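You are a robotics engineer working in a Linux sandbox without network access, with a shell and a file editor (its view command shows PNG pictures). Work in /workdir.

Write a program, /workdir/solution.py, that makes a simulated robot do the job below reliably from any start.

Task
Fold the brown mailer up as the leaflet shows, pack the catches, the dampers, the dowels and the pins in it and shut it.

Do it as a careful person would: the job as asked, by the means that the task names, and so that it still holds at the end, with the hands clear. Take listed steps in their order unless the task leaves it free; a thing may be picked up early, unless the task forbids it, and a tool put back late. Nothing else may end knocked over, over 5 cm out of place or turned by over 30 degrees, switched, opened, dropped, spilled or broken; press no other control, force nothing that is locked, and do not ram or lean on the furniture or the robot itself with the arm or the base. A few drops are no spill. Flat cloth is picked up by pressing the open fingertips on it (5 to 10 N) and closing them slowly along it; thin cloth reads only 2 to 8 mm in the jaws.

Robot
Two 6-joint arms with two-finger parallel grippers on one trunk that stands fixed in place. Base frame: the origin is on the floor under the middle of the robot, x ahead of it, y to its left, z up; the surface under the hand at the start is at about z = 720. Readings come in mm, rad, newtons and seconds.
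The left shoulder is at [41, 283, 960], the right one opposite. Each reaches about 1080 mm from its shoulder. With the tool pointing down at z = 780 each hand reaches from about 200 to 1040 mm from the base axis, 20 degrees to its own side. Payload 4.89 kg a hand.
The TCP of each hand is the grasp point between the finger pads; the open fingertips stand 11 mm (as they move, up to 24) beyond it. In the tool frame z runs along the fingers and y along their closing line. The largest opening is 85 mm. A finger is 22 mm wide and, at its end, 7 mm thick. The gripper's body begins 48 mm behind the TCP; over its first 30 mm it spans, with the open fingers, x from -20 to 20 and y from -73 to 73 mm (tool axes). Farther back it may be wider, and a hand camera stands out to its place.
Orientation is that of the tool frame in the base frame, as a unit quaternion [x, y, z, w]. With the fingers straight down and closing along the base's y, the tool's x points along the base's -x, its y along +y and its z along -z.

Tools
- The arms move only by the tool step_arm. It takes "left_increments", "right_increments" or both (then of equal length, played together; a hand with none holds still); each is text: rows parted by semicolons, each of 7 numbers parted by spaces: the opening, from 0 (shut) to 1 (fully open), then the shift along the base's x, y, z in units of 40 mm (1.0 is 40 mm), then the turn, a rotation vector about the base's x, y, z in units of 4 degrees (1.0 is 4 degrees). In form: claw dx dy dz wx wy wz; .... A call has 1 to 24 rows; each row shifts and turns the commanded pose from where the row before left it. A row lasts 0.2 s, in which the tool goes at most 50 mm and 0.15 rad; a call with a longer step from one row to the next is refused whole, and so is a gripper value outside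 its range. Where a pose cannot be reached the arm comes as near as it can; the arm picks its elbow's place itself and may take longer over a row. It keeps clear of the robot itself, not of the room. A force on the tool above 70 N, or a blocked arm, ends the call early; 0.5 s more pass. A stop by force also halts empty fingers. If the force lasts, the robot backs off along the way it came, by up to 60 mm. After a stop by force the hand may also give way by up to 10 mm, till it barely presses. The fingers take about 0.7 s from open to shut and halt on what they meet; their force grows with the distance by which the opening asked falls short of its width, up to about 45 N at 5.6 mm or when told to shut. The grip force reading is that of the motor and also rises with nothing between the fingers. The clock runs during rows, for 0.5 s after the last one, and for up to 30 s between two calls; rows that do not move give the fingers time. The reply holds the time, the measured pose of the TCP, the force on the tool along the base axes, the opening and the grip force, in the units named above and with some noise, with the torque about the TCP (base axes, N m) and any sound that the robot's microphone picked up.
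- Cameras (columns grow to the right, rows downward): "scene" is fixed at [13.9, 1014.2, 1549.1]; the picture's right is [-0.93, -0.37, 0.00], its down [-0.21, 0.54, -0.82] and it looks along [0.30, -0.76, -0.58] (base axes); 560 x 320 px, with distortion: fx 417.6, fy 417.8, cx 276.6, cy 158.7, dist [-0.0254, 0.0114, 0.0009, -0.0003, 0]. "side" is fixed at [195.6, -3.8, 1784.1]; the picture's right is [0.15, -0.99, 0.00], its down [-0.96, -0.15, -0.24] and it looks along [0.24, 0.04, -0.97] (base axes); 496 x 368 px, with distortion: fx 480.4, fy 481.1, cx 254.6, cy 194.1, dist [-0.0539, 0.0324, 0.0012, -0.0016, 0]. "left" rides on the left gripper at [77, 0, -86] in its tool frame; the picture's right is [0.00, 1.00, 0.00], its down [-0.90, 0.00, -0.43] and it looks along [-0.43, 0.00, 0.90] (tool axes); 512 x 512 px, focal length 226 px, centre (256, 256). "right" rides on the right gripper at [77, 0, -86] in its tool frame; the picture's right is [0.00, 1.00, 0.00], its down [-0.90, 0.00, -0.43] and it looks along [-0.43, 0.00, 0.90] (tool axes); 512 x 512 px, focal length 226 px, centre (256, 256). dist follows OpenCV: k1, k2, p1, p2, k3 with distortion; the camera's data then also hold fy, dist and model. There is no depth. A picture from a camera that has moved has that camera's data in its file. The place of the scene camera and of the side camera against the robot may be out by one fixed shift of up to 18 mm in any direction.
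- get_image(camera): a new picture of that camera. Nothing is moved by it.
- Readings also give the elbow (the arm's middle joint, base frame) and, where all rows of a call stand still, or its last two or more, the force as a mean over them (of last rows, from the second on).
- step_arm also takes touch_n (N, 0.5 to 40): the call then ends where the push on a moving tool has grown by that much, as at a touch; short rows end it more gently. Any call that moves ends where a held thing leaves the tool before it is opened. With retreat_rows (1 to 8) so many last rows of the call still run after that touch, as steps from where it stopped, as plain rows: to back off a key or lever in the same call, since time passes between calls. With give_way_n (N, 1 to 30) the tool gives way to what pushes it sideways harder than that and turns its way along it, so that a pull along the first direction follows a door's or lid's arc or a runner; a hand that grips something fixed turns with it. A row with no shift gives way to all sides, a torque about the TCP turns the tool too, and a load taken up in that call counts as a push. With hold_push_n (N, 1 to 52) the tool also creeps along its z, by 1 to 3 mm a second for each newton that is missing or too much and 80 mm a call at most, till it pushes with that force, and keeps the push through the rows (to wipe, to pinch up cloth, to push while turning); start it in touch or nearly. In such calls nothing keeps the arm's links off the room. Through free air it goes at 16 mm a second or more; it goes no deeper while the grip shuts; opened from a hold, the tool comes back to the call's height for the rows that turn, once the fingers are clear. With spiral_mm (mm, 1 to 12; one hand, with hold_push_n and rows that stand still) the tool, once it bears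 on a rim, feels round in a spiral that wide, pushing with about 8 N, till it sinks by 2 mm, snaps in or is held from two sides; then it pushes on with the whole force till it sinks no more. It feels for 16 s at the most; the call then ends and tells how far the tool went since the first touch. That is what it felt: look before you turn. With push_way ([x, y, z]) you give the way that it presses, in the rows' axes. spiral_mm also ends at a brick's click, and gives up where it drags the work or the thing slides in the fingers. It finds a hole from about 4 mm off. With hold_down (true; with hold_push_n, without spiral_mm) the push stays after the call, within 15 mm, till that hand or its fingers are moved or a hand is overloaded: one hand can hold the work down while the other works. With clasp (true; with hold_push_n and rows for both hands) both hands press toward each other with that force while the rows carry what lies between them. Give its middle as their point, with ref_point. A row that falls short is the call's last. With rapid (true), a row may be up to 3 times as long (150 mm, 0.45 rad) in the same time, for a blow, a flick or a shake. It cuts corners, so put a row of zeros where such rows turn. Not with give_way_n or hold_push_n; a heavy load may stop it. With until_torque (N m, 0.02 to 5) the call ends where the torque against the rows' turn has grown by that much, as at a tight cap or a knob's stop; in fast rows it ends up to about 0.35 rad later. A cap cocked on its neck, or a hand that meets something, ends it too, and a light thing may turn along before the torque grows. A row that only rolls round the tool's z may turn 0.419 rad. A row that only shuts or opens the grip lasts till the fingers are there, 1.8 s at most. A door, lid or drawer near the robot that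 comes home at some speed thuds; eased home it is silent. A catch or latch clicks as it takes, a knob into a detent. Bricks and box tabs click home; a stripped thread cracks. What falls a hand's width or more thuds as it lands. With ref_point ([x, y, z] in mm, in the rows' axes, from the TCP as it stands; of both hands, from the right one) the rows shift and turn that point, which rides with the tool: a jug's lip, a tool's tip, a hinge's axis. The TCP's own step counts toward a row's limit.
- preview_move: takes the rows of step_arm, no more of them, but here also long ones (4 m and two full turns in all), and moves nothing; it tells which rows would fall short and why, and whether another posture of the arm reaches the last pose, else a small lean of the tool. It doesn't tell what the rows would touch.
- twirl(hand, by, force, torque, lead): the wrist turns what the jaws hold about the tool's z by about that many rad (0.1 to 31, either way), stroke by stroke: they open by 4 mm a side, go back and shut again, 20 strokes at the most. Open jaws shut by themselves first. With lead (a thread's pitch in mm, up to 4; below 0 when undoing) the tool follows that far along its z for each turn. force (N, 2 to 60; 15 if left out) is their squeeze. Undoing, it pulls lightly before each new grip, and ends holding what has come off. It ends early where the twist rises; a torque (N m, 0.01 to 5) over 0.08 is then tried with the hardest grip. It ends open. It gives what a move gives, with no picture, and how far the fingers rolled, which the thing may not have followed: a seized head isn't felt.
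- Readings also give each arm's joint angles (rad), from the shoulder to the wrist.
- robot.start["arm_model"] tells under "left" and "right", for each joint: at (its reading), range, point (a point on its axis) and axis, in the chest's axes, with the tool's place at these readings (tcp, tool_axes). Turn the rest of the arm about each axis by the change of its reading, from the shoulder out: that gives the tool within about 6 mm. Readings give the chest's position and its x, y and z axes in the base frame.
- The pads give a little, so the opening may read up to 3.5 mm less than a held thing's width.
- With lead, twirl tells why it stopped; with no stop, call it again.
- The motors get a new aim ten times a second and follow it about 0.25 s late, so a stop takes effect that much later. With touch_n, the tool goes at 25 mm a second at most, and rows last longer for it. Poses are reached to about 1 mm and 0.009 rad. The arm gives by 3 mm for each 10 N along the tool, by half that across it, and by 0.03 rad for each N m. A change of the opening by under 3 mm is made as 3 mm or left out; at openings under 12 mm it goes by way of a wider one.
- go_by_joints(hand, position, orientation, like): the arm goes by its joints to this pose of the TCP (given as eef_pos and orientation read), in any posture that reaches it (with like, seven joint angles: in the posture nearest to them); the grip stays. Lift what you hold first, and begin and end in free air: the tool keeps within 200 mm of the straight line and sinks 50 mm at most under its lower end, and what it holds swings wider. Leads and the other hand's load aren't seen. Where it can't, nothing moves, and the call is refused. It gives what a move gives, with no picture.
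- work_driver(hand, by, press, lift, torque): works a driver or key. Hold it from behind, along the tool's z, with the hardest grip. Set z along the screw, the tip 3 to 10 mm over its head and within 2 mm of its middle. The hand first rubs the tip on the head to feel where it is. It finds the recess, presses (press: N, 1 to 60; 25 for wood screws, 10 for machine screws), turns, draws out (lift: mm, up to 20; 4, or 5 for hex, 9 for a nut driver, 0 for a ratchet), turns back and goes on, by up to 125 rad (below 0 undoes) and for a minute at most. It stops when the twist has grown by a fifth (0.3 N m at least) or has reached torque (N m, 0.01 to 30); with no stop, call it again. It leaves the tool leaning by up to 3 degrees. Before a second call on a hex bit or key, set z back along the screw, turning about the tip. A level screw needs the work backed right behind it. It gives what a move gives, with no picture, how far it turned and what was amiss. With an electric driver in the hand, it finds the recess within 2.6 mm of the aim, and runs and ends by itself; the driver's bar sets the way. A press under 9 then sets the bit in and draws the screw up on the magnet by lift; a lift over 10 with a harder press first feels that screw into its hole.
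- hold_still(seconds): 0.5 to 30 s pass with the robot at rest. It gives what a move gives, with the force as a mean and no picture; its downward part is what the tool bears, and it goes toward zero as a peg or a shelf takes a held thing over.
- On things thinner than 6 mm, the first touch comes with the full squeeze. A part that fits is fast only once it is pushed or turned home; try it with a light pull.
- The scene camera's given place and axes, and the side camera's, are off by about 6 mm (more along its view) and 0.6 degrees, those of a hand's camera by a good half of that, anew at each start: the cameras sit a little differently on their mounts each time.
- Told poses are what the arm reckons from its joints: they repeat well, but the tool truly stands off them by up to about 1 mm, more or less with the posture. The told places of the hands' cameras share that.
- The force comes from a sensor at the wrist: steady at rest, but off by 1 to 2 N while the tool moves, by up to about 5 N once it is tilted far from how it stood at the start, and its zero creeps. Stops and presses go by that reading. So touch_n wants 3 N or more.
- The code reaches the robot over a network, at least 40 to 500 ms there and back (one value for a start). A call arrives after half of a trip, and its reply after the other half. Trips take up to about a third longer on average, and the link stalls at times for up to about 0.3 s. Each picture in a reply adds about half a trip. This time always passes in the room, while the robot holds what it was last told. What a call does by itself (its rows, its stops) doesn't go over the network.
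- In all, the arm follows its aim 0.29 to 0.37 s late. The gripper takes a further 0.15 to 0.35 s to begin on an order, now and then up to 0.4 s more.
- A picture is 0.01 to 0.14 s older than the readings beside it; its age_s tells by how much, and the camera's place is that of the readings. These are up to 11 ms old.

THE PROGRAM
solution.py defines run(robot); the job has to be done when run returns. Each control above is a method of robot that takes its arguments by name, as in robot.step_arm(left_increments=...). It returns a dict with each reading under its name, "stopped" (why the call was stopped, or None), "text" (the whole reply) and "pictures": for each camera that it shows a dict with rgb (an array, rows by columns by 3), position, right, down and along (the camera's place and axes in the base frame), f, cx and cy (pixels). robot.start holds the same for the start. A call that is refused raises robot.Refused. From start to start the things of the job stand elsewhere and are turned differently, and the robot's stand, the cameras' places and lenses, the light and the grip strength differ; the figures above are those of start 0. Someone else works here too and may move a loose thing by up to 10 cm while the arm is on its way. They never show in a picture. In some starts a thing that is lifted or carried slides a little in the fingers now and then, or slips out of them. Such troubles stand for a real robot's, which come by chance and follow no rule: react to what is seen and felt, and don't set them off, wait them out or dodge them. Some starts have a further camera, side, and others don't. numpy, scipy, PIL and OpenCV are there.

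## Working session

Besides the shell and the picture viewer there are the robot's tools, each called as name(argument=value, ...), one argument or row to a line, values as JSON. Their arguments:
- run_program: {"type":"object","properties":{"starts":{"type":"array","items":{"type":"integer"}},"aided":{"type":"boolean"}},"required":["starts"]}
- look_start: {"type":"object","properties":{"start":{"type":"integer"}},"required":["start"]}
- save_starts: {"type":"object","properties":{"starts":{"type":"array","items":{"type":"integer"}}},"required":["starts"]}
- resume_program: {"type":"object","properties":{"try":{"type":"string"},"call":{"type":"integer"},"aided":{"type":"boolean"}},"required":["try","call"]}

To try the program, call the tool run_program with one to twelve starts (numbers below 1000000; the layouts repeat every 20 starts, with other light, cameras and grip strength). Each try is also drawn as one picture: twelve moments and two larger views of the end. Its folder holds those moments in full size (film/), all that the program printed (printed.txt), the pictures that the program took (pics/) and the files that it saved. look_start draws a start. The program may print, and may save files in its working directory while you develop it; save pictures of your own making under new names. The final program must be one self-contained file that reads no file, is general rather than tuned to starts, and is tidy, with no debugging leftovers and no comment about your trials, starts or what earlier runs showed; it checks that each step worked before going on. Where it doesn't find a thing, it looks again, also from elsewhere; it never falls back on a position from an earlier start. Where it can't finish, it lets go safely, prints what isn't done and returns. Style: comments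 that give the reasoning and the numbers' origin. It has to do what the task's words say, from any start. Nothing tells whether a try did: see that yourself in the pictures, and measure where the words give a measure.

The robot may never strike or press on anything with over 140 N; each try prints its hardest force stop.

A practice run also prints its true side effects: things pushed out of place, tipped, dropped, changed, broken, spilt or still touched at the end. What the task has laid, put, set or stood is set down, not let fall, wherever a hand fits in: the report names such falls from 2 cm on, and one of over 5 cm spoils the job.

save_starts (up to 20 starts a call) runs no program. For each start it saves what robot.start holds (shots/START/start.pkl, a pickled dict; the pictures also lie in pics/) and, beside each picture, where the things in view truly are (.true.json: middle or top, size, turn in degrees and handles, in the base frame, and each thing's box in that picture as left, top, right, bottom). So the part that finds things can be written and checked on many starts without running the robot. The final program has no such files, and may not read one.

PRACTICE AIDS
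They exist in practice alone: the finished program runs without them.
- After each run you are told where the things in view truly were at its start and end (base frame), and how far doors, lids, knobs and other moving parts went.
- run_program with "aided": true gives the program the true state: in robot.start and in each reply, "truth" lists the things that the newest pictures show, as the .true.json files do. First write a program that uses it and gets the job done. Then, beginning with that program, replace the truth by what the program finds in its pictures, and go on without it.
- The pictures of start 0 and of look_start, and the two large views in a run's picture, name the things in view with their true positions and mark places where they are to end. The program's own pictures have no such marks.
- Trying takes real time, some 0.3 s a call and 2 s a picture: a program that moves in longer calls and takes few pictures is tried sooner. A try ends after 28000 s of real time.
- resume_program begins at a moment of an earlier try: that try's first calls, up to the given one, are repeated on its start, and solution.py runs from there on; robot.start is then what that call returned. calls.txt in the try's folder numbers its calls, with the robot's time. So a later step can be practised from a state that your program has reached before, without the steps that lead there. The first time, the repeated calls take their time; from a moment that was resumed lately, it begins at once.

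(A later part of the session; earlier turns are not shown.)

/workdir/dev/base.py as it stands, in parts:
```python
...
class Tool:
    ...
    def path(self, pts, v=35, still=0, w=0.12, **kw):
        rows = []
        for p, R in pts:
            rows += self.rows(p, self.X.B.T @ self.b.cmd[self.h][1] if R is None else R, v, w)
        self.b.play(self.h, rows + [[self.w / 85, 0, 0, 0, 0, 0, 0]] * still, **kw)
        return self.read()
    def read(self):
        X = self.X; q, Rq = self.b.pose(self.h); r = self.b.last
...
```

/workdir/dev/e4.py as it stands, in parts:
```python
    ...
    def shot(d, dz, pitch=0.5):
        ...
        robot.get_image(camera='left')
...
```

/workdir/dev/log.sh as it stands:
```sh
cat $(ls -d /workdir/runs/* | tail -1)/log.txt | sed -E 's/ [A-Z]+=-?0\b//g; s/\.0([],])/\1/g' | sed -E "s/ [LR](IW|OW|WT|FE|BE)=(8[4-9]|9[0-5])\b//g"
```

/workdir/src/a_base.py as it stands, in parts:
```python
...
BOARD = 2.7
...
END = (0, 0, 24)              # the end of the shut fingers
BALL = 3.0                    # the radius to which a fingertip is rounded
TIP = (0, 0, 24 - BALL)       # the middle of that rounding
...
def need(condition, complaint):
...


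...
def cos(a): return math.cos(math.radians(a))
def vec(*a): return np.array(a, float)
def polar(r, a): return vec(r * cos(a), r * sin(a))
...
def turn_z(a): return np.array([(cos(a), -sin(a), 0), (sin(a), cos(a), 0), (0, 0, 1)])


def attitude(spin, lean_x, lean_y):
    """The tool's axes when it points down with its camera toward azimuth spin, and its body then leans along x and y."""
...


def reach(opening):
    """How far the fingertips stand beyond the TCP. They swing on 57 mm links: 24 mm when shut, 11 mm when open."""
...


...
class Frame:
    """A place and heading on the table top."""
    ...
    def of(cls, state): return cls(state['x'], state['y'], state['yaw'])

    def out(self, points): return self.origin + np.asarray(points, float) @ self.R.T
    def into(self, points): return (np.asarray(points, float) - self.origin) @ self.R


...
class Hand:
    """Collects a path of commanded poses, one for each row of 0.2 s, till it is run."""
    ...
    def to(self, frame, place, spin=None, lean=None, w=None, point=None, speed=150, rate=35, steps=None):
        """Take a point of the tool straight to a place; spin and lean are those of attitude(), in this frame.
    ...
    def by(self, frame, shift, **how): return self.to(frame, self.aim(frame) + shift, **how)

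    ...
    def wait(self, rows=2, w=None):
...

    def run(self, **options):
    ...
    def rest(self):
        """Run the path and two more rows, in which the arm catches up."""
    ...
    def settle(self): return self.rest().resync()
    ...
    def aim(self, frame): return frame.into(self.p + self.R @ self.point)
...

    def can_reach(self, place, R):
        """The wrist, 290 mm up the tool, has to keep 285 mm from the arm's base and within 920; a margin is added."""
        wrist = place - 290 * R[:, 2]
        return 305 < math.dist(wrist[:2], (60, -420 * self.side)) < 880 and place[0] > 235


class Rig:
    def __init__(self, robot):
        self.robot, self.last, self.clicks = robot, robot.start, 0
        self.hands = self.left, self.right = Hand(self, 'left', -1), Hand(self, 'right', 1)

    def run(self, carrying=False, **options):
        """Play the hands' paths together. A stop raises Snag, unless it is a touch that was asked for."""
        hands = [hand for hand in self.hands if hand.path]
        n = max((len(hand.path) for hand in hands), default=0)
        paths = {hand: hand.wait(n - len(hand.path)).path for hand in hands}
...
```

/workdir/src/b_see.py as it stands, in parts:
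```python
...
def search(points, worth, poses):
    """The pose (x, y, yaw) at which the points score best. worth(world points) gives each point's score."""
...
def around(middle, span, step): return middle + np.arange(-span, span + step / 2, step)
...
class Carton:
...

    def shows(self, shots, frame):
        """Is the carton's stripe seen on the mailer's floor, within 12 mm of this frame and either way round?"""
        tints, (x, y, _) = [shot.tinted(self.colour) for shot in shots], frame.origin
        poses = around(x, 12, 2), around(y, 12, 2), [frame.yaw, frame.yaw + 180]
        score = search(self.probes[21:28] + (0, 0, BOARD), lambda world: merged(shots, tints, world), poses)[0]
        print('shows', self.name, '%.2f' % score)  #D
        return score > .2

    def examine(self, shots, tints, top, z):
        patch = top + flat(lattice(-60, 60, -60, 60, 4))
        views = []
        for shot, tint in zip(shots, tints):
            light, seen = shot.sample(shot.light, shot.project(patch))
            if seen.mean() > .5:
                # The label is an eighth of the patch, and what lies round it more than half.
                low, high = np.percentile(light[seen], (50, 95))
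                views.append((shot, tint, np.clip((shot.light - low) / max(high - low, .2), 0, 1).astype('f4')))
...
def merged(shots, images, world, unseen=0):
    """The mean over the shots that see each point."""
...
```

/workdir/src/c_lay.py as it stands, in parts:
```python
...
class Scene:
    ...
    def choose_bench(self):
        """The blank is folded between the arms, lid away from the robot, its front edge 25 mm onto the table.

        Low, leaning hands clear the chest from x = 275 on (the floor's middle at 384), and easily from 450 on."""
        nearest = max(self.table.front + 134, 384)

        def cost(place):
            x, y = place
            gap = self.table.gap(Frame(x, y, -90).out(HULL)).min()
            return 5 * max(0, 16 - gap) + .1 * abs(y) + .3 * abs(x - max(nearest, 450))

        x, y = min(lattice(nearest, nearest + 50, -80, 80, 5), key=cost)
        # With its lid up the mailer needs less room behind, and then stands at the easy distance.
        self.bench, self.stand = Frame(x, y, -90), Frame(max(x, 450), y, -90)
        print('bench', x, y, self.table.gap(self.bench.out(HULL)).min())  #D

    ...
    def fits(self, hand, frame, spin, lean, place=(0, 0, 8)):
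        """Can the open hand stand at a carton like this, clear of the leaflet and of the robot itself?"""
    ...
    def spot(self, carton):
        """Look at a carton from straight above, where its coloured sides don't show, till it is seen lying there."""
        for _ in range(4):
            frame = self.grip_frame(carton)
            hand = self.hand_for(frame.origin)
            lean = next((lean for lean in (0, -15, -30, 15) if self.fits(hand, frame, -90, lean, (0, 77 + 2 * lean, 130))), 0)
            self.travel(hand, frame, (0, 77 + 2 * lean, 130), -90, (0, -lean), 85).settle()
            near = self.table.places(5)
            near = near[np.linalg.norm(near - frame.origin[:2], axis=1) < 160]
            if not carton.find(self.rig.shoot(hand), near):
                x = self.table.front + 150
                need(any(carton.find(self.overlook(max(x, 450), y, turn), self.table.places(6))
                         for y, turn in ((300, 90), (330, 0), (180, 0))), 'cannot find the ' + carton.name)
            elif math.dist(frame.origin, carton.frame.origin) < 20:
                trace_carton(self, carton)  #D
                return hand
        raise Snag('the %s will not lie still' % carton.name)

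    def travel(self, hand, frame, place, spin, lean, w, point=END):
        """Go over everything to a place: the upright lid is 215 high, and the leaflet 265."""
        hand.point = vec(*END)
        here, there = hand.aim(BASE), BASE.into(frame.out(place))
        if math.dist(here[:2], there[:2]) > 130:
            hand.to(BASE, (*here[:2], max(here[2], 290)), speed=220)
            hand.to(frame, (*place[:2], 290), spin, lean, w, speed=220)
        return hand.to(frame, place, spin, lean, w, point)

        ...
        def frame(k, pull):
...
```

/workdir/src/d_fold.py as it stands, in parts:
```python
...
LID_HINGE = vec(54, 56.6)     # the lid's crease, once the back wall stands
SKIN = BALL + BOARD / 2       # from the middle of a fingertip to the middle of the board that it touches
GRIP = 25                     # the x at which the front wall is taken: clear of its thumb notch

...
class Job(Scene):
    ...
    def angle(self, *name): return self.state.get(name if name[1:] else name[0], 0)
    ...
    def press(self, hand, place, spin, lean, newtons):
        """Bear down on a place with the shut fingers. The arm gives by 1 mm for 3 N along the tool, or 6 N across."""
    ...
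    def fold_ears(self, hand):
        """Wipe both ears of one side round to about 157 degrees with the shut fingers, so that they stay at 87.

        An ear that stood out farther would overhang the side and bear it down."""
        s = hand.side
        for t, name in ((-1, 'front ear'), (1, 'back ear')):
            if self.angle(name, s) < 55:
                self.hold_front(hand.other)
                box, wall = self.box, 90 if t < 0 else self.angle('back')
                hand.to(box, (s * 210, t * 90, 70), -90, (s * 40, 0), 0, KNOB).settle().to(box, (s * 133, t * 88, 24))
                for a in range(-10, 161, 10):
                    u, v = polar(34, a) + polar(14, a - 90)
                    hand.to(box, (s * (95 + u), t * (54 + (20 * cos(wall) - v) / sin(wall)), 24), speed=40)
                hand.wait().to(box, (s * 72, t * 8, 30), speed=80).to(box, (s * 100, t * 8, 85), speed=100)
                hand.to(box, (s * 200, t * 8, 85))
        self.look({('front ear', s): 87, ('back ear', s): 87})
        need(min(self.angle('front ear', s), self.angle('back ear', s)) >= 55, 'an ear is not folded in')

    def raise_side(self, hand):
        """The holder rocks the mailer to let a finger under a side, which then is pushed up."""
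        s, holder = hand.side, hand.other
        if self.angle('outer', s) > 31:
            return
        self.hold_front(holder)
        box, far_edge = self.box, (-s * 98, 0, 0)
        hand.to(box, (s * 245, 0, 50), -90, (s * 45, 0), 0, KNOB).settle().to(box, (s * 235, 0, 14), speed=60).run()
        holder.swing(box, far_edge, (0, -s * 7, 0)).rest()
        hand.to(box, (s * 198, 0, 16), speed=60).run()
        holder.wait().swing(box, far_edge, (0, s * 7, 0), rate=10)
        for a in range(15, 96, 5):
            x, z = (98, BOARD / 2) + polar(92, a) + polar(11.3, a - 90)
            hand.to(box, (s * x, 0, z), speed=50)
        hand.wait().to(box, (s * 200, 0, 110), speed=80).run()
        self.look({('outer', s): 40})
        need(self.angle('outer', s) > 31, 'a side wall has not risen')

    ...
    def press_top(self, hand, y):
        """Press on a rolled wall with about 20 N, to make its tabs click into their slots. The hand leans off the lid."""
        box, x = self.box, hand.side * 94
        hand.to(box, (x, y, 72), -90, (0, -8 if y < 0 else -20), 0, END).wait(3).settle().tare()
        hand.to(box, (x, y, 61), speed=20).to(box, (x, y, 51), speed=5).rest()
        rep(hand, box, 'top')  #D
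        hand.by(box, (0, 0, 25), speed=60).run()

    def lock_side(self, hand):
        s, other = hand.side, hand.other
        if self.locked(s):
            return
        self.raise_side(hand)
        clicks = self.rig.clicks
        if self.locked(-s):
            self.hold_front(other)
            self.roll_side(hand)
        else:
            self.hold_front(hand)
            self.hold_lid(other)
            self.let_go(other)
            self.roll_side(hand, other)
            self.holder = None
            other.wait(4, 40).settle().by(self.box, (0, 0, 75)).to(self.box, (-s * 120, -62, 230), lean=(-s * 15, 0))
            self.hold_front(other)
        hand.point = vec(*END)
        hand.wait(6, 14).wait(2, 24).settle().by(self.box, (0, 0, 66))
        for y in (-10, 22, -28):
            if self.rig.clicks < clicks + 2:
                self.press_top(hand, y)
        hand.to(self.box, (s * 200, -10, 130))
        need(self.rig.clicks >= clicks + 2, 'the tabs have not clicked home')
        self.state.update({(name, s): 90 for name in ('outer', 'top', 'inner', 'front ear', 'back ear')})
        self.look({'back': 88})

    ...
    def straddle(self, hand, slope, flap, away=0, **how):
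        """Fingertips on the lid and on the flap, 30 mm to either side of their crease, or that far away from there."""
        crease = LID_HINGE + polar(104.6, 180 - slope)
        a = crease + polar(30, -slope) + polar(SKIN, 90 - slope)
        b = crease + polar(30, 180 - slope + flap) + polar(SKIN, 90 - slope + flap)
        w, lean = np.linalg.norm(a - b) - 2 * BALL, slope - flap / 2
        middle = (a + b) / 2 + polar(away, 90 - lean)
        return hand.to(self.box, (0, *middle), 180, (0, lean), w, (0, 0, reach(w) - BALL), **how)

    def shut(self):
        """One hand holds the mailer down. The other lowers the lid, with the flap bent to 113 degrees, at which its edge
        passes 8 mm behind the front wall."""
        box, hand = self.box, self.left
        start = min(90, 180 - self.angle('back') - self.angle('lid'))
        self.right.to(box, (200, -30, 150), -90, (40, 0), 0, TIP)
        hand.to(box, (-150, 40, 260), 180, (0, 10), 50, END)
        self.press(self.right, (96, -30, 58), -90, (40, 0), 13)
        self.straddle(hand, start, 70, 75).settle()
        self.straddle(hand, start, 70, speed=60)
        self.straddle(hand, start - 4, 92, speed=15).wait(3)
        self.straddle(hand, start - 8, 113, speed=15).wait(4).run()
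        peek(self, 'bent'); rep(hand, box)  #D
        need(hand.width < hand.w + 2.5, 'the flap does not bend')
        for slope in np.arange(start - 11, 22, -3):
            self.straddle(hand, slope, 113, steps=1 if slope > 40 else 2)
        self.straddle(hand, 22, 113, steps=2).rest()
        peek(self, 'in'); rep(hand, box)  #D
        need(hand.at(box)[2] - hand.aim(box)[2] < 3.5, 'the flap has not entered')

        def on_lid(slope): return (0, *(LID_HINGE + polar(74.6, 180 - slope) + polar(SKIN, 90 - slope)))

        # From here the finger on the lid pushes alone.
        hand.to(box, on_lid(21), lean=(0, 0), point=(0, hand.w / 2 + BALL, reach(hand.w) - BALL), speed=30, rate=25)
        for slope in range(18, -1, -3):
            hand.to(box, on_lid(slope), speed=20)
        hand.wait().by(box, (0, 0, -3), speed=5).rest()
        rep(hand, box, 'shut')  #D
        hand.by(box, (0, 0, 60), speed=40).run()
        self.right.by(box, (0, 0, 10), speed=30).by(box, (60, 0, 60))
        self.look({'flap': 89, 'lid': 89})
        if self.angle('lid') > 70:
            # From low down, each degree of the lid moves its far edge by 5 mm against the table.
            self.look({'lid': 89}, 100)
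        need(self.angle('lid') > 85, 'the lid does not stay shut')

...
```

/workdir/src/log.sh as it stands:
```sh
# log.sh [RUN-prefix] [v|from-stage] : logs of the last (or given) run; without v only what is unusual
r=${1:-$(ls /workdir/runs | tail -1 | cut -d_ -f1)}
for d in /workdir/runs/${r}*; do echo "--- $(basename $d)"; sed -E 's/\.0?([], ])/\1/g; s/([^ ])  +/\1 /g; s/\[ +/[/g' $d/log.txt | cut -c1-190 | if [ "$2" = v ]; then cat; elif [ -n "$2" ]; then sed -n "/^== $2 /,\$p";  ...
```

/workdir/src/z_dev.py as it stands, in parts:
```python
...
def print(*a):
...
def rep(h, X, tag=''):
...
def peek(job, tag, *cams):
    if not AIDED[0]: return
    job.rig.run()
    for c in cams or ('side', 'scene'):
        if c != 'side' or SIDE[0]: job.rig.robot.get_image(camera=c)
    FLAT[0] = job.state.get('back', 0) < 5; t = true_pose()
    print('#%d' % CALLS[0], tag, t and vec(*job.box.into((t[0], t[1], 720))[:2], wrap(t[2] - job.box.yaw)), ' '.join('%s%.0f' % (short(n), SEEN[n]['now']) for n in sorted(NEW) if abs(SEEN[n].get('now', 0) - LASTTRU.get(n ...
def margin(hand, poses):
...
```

View /tmp/v.png

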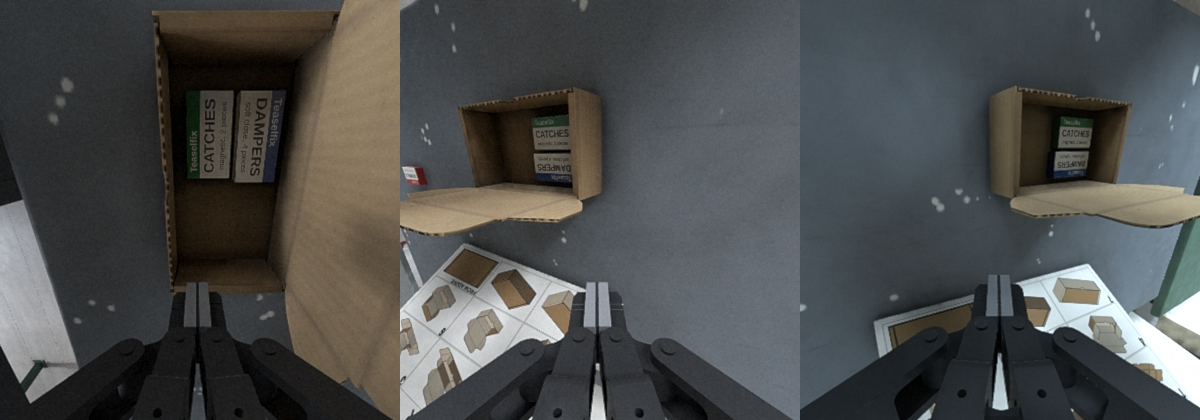

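```bash
cd /workdir; sh src/log.sh 058_start27 8 | sed -n '2,12p'; python3 - <<'E'
p='/workdir/src/a_base.py'; s=open(p).read()
a=s.index("    def can_reach"); b=s.index("class Rig")
s=s[:a]+'''    def can_reach(self, place, R):
        """Can the shut fingers' end be at this place and attitude? The lengths are those of the arm's model.

        The wrist has to keep 285 mm from the arm's base, and the two long links span 817; both get a margin."""
        wrist = place - 266 * R[:, 2] - (60, -420 * self.side, 960)
        radius = math.hypot(*wrist[:2])
        if radius < 305 or place[0] < 235:
            return False
        # The links move in an upright plane, 134 mm beside the wrist; a last link of 100 mm is square to the tool.
        ahead = turn_z(self.side * -math.degrees(math.asin(134 / radius))) @ (*wrist[:2] / radius, 0)
        lean = math.degrees(math.atan2(-R[:, 2] @ ahead, -R[2, 2]))
        return np.linalg.norm((wrist @ ahead, wrist[2]) - polar(100, -lean)) < 795


'''+s[b:]
open(p,'w').write(s)

p='/workdir/src/c_lay.py'; s=open(p).read()
s=s.replace("and easily from 450 on.","and easily from 470 on.").replace("max(nearest, 450))","max(nearest, 470))").replace("Frame(max(x, 450), y, -90)","Frame(max(x, 470), 0, -90)")
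s=s.replace("""            lean = next((lean for lean in (0, -15, -30, 15) if self.fits(hand, frame, -90, lean, (0, 77 + 2 * lean, 130))), 0)
            self.travel(hand, frame, (0, 77 + 2 * lean, 130), -90, (0, -lean), 85).settle()
""","""            views = (77, 0), (47, -15), (17, -30), (107, 15), (30, 0), (30, 15), (0, 25)
            y, lean = next(((y, lean) for y, lean in views if self.fits(hand, frame, -90, lean, (0, y, 130))), views[-1])
            self.travel(hand, frame, (0, y, 130), -90, (0, -lean), 85).settle()
""")
s=s.replace("""            hand.to(frame, (*place[:2], 290), spin, lean, w, speed=220)
""","""            R = frame.R @ attitude(spin, *lean)
            top = next((z for z in range(290, 150, -20) if hand.can_reach(frame.out((*place[:2], z)), R)), 150)
            hand.to(frame, (*place[:2], top), spin, lean, w, speed=220)
""")
open(p,'w').write(s)

p='/workdir/src/b_see.py'; s=open(p).read()
a=s.index("    def shows"); b=s.index("    def examine")
s=s[:a]+'''    def shows(self, shots, frame):
        """Does the carton lie on the mailer's floor, within 10 mm of this frame and either way round?

        The light in there is dim and brown, so the stripe is judged against the label: more tinted, and darker."""
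        images = [shot.colour @ self.colour.astype('f4') / float(self.colour @ self.colour) for shot in shots], [-shot.light for shot in shots]

        def worth(world):
            values = [merged(shots, kind, world) for kind in images]
            return np.minimum(*(v[:, 21:].mean(1) - v[:, :21].mean(1) for v in values))[:, None]

        x, y, _ = frame.origin
        score, at = search(self.probes[:28] + (0, 0, BOARD), worth, (around(x, 10, 2), around(y, 10, 2), [frame.yaw, frame.yaw + 180]))
        print('shows', self.name, '%.2f' % score, frame.into(Frame.of(at).origin)[:2])  #D
        return score > .2

'''+s[b:]
open(p,'w').write(s)

p='/workdir/src/d_fold.py'; s=open(p).read()
s=s.replace("range(-10, 161, 10)","np.linspace(-10, 165, 19)").replace("to about 157 degrees with the shut fingers, so that they stay at 87.","to 165 degrees with the shut fingers, so that they stay square.").replace("{('front ear', s): 87, ('back ear', s): 87}","{('front ear', s): 88, ('back ear', s): 88}")
s=s.replace("(0, -s * 7, 0)).rest()\n","(0, -s * 10, 0)).rest()\n        peek(self, 'rock'); rep(holder, box)  #D\n").replace("(0, s * 7, 0), rate=10)","(0, s * 10, 0), rate=14)")
s=s.replace("box, x = self.box, hand.side * 94","box, x = self.box, hand.side * 93")
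s=s.replace("""        for y in (-10, 22, -28):
            if self.rig.clicks < clicks + 2:
                self.press_top(hand, y)
""","""        for y in (-10, 22, -28):
            self.press_top(hand, y)
            if self.rig.clicks >= clicks + 2:
                break
""")
a=s.index("    def shut(self)"); b=s.index("        hand.wait().by(box, (0, 0, -3)")
s=s[:a]+'''    def shut(self):
        """One hand holds the mailer down. The other lowers the lid, with the flap bent to 113 degrees, at which its edge
        passes 8 mm behind the front wall."""
        box, hand = self.box, self.left
        slope = min(90, 180 - self.angle('back') - self.angle('lid'))

        def push_lid(slope, lean, above=0, **how):
            place = LID_HINGE + polar(74.6, 180 - slope) + polar(SKIN, 90 - slope) + polar(above, 90 - lean)
            return hand.to(box, (0, *place), 180, (0, lean), point=(0, hand.w / 2 + BALL, reach(hand.w) - BALL), **how)

        self.right.to(box, (200, -30, 150), -90, (40, 0), 0, TIP)
        hand.to(box, (-150, 40, 260), 180, (0, 10), 80, END)
        self.press(self.right, (96, -30, 58), -90, (40, 0), 13)
        lean = min(25, slope)
        push_lid(slope + 3, lean, 230 - 1.4 * slope).settle()
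        push_lid(slope + 3, lean, 15, speed=80)
        if slope > 28:
            # The far finger first draws the lid forward, for at the upright lid a straddling hand would be out of reach.
            for slope in np.linspace(slope, min(slope, 56), 12):
                push_lid(slope, lean, speed=40)
            self.straddle(hand, slope, 45, steps=6).wait()
            self.straddle(hand, slope, 70, steps=3).wait()
            self.straddle(hand, slope - 2, 92, steps=4).wait(3)
            self.straddle(hand, slope - 4, 113, steps=4).wait(4).run()
            peek(self, 'bent'); rep(hand, box)  #D
            need(hand.width < hand.w + 2.5, 'the flap does not bend')
            for slope in np.linspace(slope - 6, 22, 10):
                self.straddle(hand, slope, 113, steps=1 if slope > 40 else 2)
            hand.rest()
            peek(self, 'in'); rep(hand, box)  #D
            need(hand.at(box)[2] - hand.aim(box)[2] < 3.5, 'the flap has not entered')
        # From here the finger on the lid pushes alone.
        for slope in np.linspace(slope - 1, 0, 8):
            push_lid(slope, 0, speed=20, rate=25)
'''+s[b:]
open(p,'w').write(s)
p='/workdir/src/z_dev.py'; s=open(p).read()
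s=s.replace("print('#%d' % CALLS[0], tag, t and","print('#%d' % CALLS[0], tag, 'brown mailer' in NEW and SEEN['brown mailer']['tilt'] or '', t and")
open(p,'w').write(s)
E
python3 - <<'E'
import sys; sys.path.insert(0,'/workdir'); import os; os.chdir('/tmp'); os.system('python3 /workdir/src/mk.py')
from solution import *
class H: side=-1
import types
def d(side,place,R):
    H.side=side
    return Hand.can_reach(H,vec(*place),R)
# compare with forward kinematics of the start pose: elbow 1.78355 rad
R=attitude(180,0,0); place=vec(575.8,213.9,984.9-24); side=-1
wrist = place - 266 * R[:, 2] - (60, -420 * side, 960); radius=math.hypot(*wrist[:2]); ahead = turn_z(side * -math.degrees(math.asin(134 / radius))) @ (*wrist[:2] / radius, 0)
sys.stdout.write(str((ahead.round(3).tolist(), np.linalg.norm((wrist @ ahead, wrist[2]) - polar(100, 0)), math.sqrt(425**2+392**2+2*425*392*math.cos(1.78355))))+'\n')
E
python3 src/mk.py from 058_start32 14
```

```text
== 8 locking the left side at call 205
#210 look [597.5 -1.4 -89.8] ag 0.95 [0 1 -0.2] | RWT88
  r front wall [-0.1 0.6 0.2] F [0 -1 2] 2.8
  l deeper [-0.2 -1 1.5] F [-2 -1 5] 34.5
NOTE #217 ['heard: click, click', 'r24 (left hand): the held thing left the tool]
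  l clamp [0.5 0.1 0.2] F [1 -1 -0] 9.2
#220 clamp [1.4 0.4 -0.1] LBE90 LFE90 LIW99 LOW90 LWT82
#223 look [598.6 -2.3 -90.1] ag 0.90 [-0.7 0.6 -0.1] 
== 9 packing the catches at call 223
#228 look [599.1 -2.5 -90.1] ag 0.95 [-0.6 1.3 -0.2] 
#230 catches [528.6 443.8 -90 ] q 0.94 0.94 [0.8 -0.6 9 0 0 ]
([0.991, -0.136, 0.0], np.float64(513.8065898644838), 513.7441572394217)
resume 058_start32 call 246
```

resume_program(
  try="058_start32",
  call=246,
  aided=true,
)

```text
start 32: the program ran to its end; ended at 703 s after 20 calls; force stops 0; side effects: none; picture: runs/059_start32/film.png
truly, at the start (base frame, mm): brown mailer middle [611.0, -15.0, 721.0], turned -150.0 degrees; catches middle [594.0, 239.0, 729.0], turned -106.0 degrees; brown mailer inside top [613.0, -19.0, 723.0], turned -150.0 degrees; dampers middle [602.0, 359.0, 729.0], turned 73.0 degrees; dowels middle [710.0, -419.0, 729.0], turned -111.0 degrees; pins middle [501.0, -247.0, 729.0], turned 111.0 degrees; brown mailer tuck flap middle [729.0, -222.0, 721.0], turned to -0.0 degrees (shut 90.0, open 0.0); brown mailer left front ear middle [675.0, 113.0, 721.0], turned to -0.0 degrees (shut 90.0, open 0.0); brown mailer front wall middle [571.0, 55.0, 721.0], turned to 0.0 degrees (shut 90.0, open 0.0); brown mailer lid middle [691.0, -155.0, 721.0], turned to -0.0 degrees (shut 90.0, open 0.0); brown mailer right lid wing middle [599.0, -209.0, 721.0], turned to 0.0 degrees (shut 90.0, open 0.0); brown mailer back wall middle [652.0, -86.0, 721.0], turned to -0.0 degrees (shut 90.0, open 0.0); brown mailer right back ear middle [548.0, -143.0, 721.0], turned to 0.0 degrees (shut 90.0, open 0.0); brown mailer left lid wing middle [785.0, -103.0, 721.0], turned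 to 0.0 degrees (shut 90.0, open 0.0); brown mailer left outer wall middle [721.0, 47.0, 721.0], turned to -0.0 degrees (shut 90.0, open 0.0); brown mailer right front ear middle [469.0, -4.0, 721.0], turned to -0.0 degrees (shut 90.0, open 0.0)
truly, at the end (base frame, mm): brown mailer middle [595.0, 3.0, 721.0], turned -89.0 degrees; brown mailer left wall top middle [593.0, 98.0, 777.0], turned to 87.2 degrees (shut 90.0, open 0.0); brown mailer right wall top middle [598.0, -93.0, 777.0], turned to 85.9 degrees (shut 90.0, open 0.0); brown mailer left outer wall middle [593.0, 101.0, 749.0], turned to 89.5 degrees (shut 90.0, open 0.0); brown mailer right outer wall middle [598.0, -96.0, 749.0], turned to 89.5 degrees (shut 90.0, open 0.0); brown mailer left inner wall middle [593.0, 94.0, 750.0], turned to 92.1 degrees (shut 90.0, open 0.0); brown mailer right inner wall middle [598.0, -89.0, 750.0], turned to 93.3 degrees (shut 90.0, open 0.0); brown mailer left lid wing middle [593.0, 89.0, 755.0], turned to 91.6 degrees (shut 90.0, open 0.0); brown mailer right lid wing middle [597.0, -80.0, 756.0], turned to 103.3 degrees (shut 90.0, open 0.0); brown mailer back wall middle [649.0, 4.0, 749.0], turned to 91.3 degrees (shut 90.0, open 0.0); brown mailer lid middle [596.0, 3.0, 775.0], turned to 90.1 degrees (shut 90.0, open 0.0); brown mailer tuck flap middle [544.0, 1.0, 750.0], turned to 89.5 degrees (shut 90.0, open 0.0); brown mailer front wall middle [541.0, 1.0, 749.0], turned to 89.1 degrees (shut 90.0, open 0.0); mailer leaflet middle [1016.0, 51.0, 853.0], turned -91.0 degrees
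truly, parts that move: brown mailer tuck flap turns from 90 (shut) to 0 (open) degrees: -0 at the start, -2 to 116.4 on the way, 89.5 at the end; brown mailer left front ear turns from 90 (shut) to 0 (open) degrees: -0 at the start, -0.2 to 160.8 on the way, 89.5 at the end; brown mailer front wall turns from 90 (shut) to 0 (open) degrees: 0 at the start, -0.5 to 109 on the way, 89.1 at the end; brown mailer lid turns from 90 (shut) to 0 (open) degrees: -0 at the start, -1.3 to 90.1 on the way, 90.1 at the end; brown mailer right lid wing turns from 90 (shut) to 0 (open) degrees: 0 at the start, 0 to 172 on the way, 103.3 at the end; brown mailer back wall turns from 90 (shut) to 0 (open) degrees: -0 at the start, -0 to 134.6 on the way, 91.3 at the end; brown mailer right back ear turns from 90 (shut) to 0 (open) degrees: 0 at the start, -0.1 to 159.5 on the way, 89.5 at the end; brown mailer left lid wing turns from 90 (shut) to 0 (open) degrees: 0 at the start, 0 to 168.3 on the way, 91.6 at the end
```

```bash
cd /workdir; sh src/log.sh "" v
```

```text
--- 059_start32
== 14 shutting the lid at call 247
  r press [-0.5 0.7 4.1] F [-1 -1 10] 0.0
#255 bent [-1.8 -5 3.5] FW90 LLW92 L35 RBE90 RFE90 RIW93 RLW103 ROW90 RWT86 TF116
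  l [0.4 -0.7 2.7] F [-1 -5 6] 35.2
#258 in [-1.5 -3.1 2.6] L66
  l [0.6 -0.7 1.7] F [0 -2 3] 35.5
  l shut [0.9 0.4 1 ] F [0 1 3] 34.4
#263 look [595 2.6 -88.7] ag 0.98 [-0.1 -0.1 -0.3] Fr90 Ba91 Li83 Fl89 Lw95 Rw106 | BW91 LBE90 LFE90 LIW92 LOW90 LWT87 L90 TF90
#266 look [595 2.5 -88.7] ag 0.97 [0.1 -0.2 -0.3] 
The mailer is folded, packed and shut.
```

```bash
cd /workdir; python3 - <<'E'
p='/workdir/src/d_fold.py'; s=open(p).read()
s=s.replace("return hand.to(self.box, (0, *middle), 180,","return hand.to(self.box, (PUSH, *middle), 180,").replace("return hand.to(box, (0, *place), 180, (0, lean), point","return hand.to(box, (PUSH, *place), 180, (0, lean), point")
s=s.replace("GRIP = 25 ","PUSH = 45                     # the x at which the lid is pushed: near the hand that holds, or the mailer would turn\nGRIP = 25 ",1)
s=s.replace("(96, -30, 58), -90, (40, 0), 13)","(96, -30, 58), -90, (40, 0), 18)").replace("230 - 1.4 * slope","190 - 1.2 * slope")
s=s.replace("        hand.to(box, (-150, 40, 260), 180, (0, 10), 80, END)\n","        hand.to(box, (-150, 40, 230), 180, (0, 10), 80, END)\n")
open(p,'w').write(s)
p='/workdir/src/c_lay.py'; s=open(p).read()
s=s.replace("Frame(max(x, 470), 0, -90)","Frame(max(self.table.front + 85, 470), 0, -90)").replace("With its lid up the mailer needs less room behind, and then stands at the easy distance.","With its walls up the mailer needs less room, and then stands as near to the easy distance as the table allows.")
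open(p,'w').write(s)
E
python3 src/mk.py
```

```text
(no output)
```

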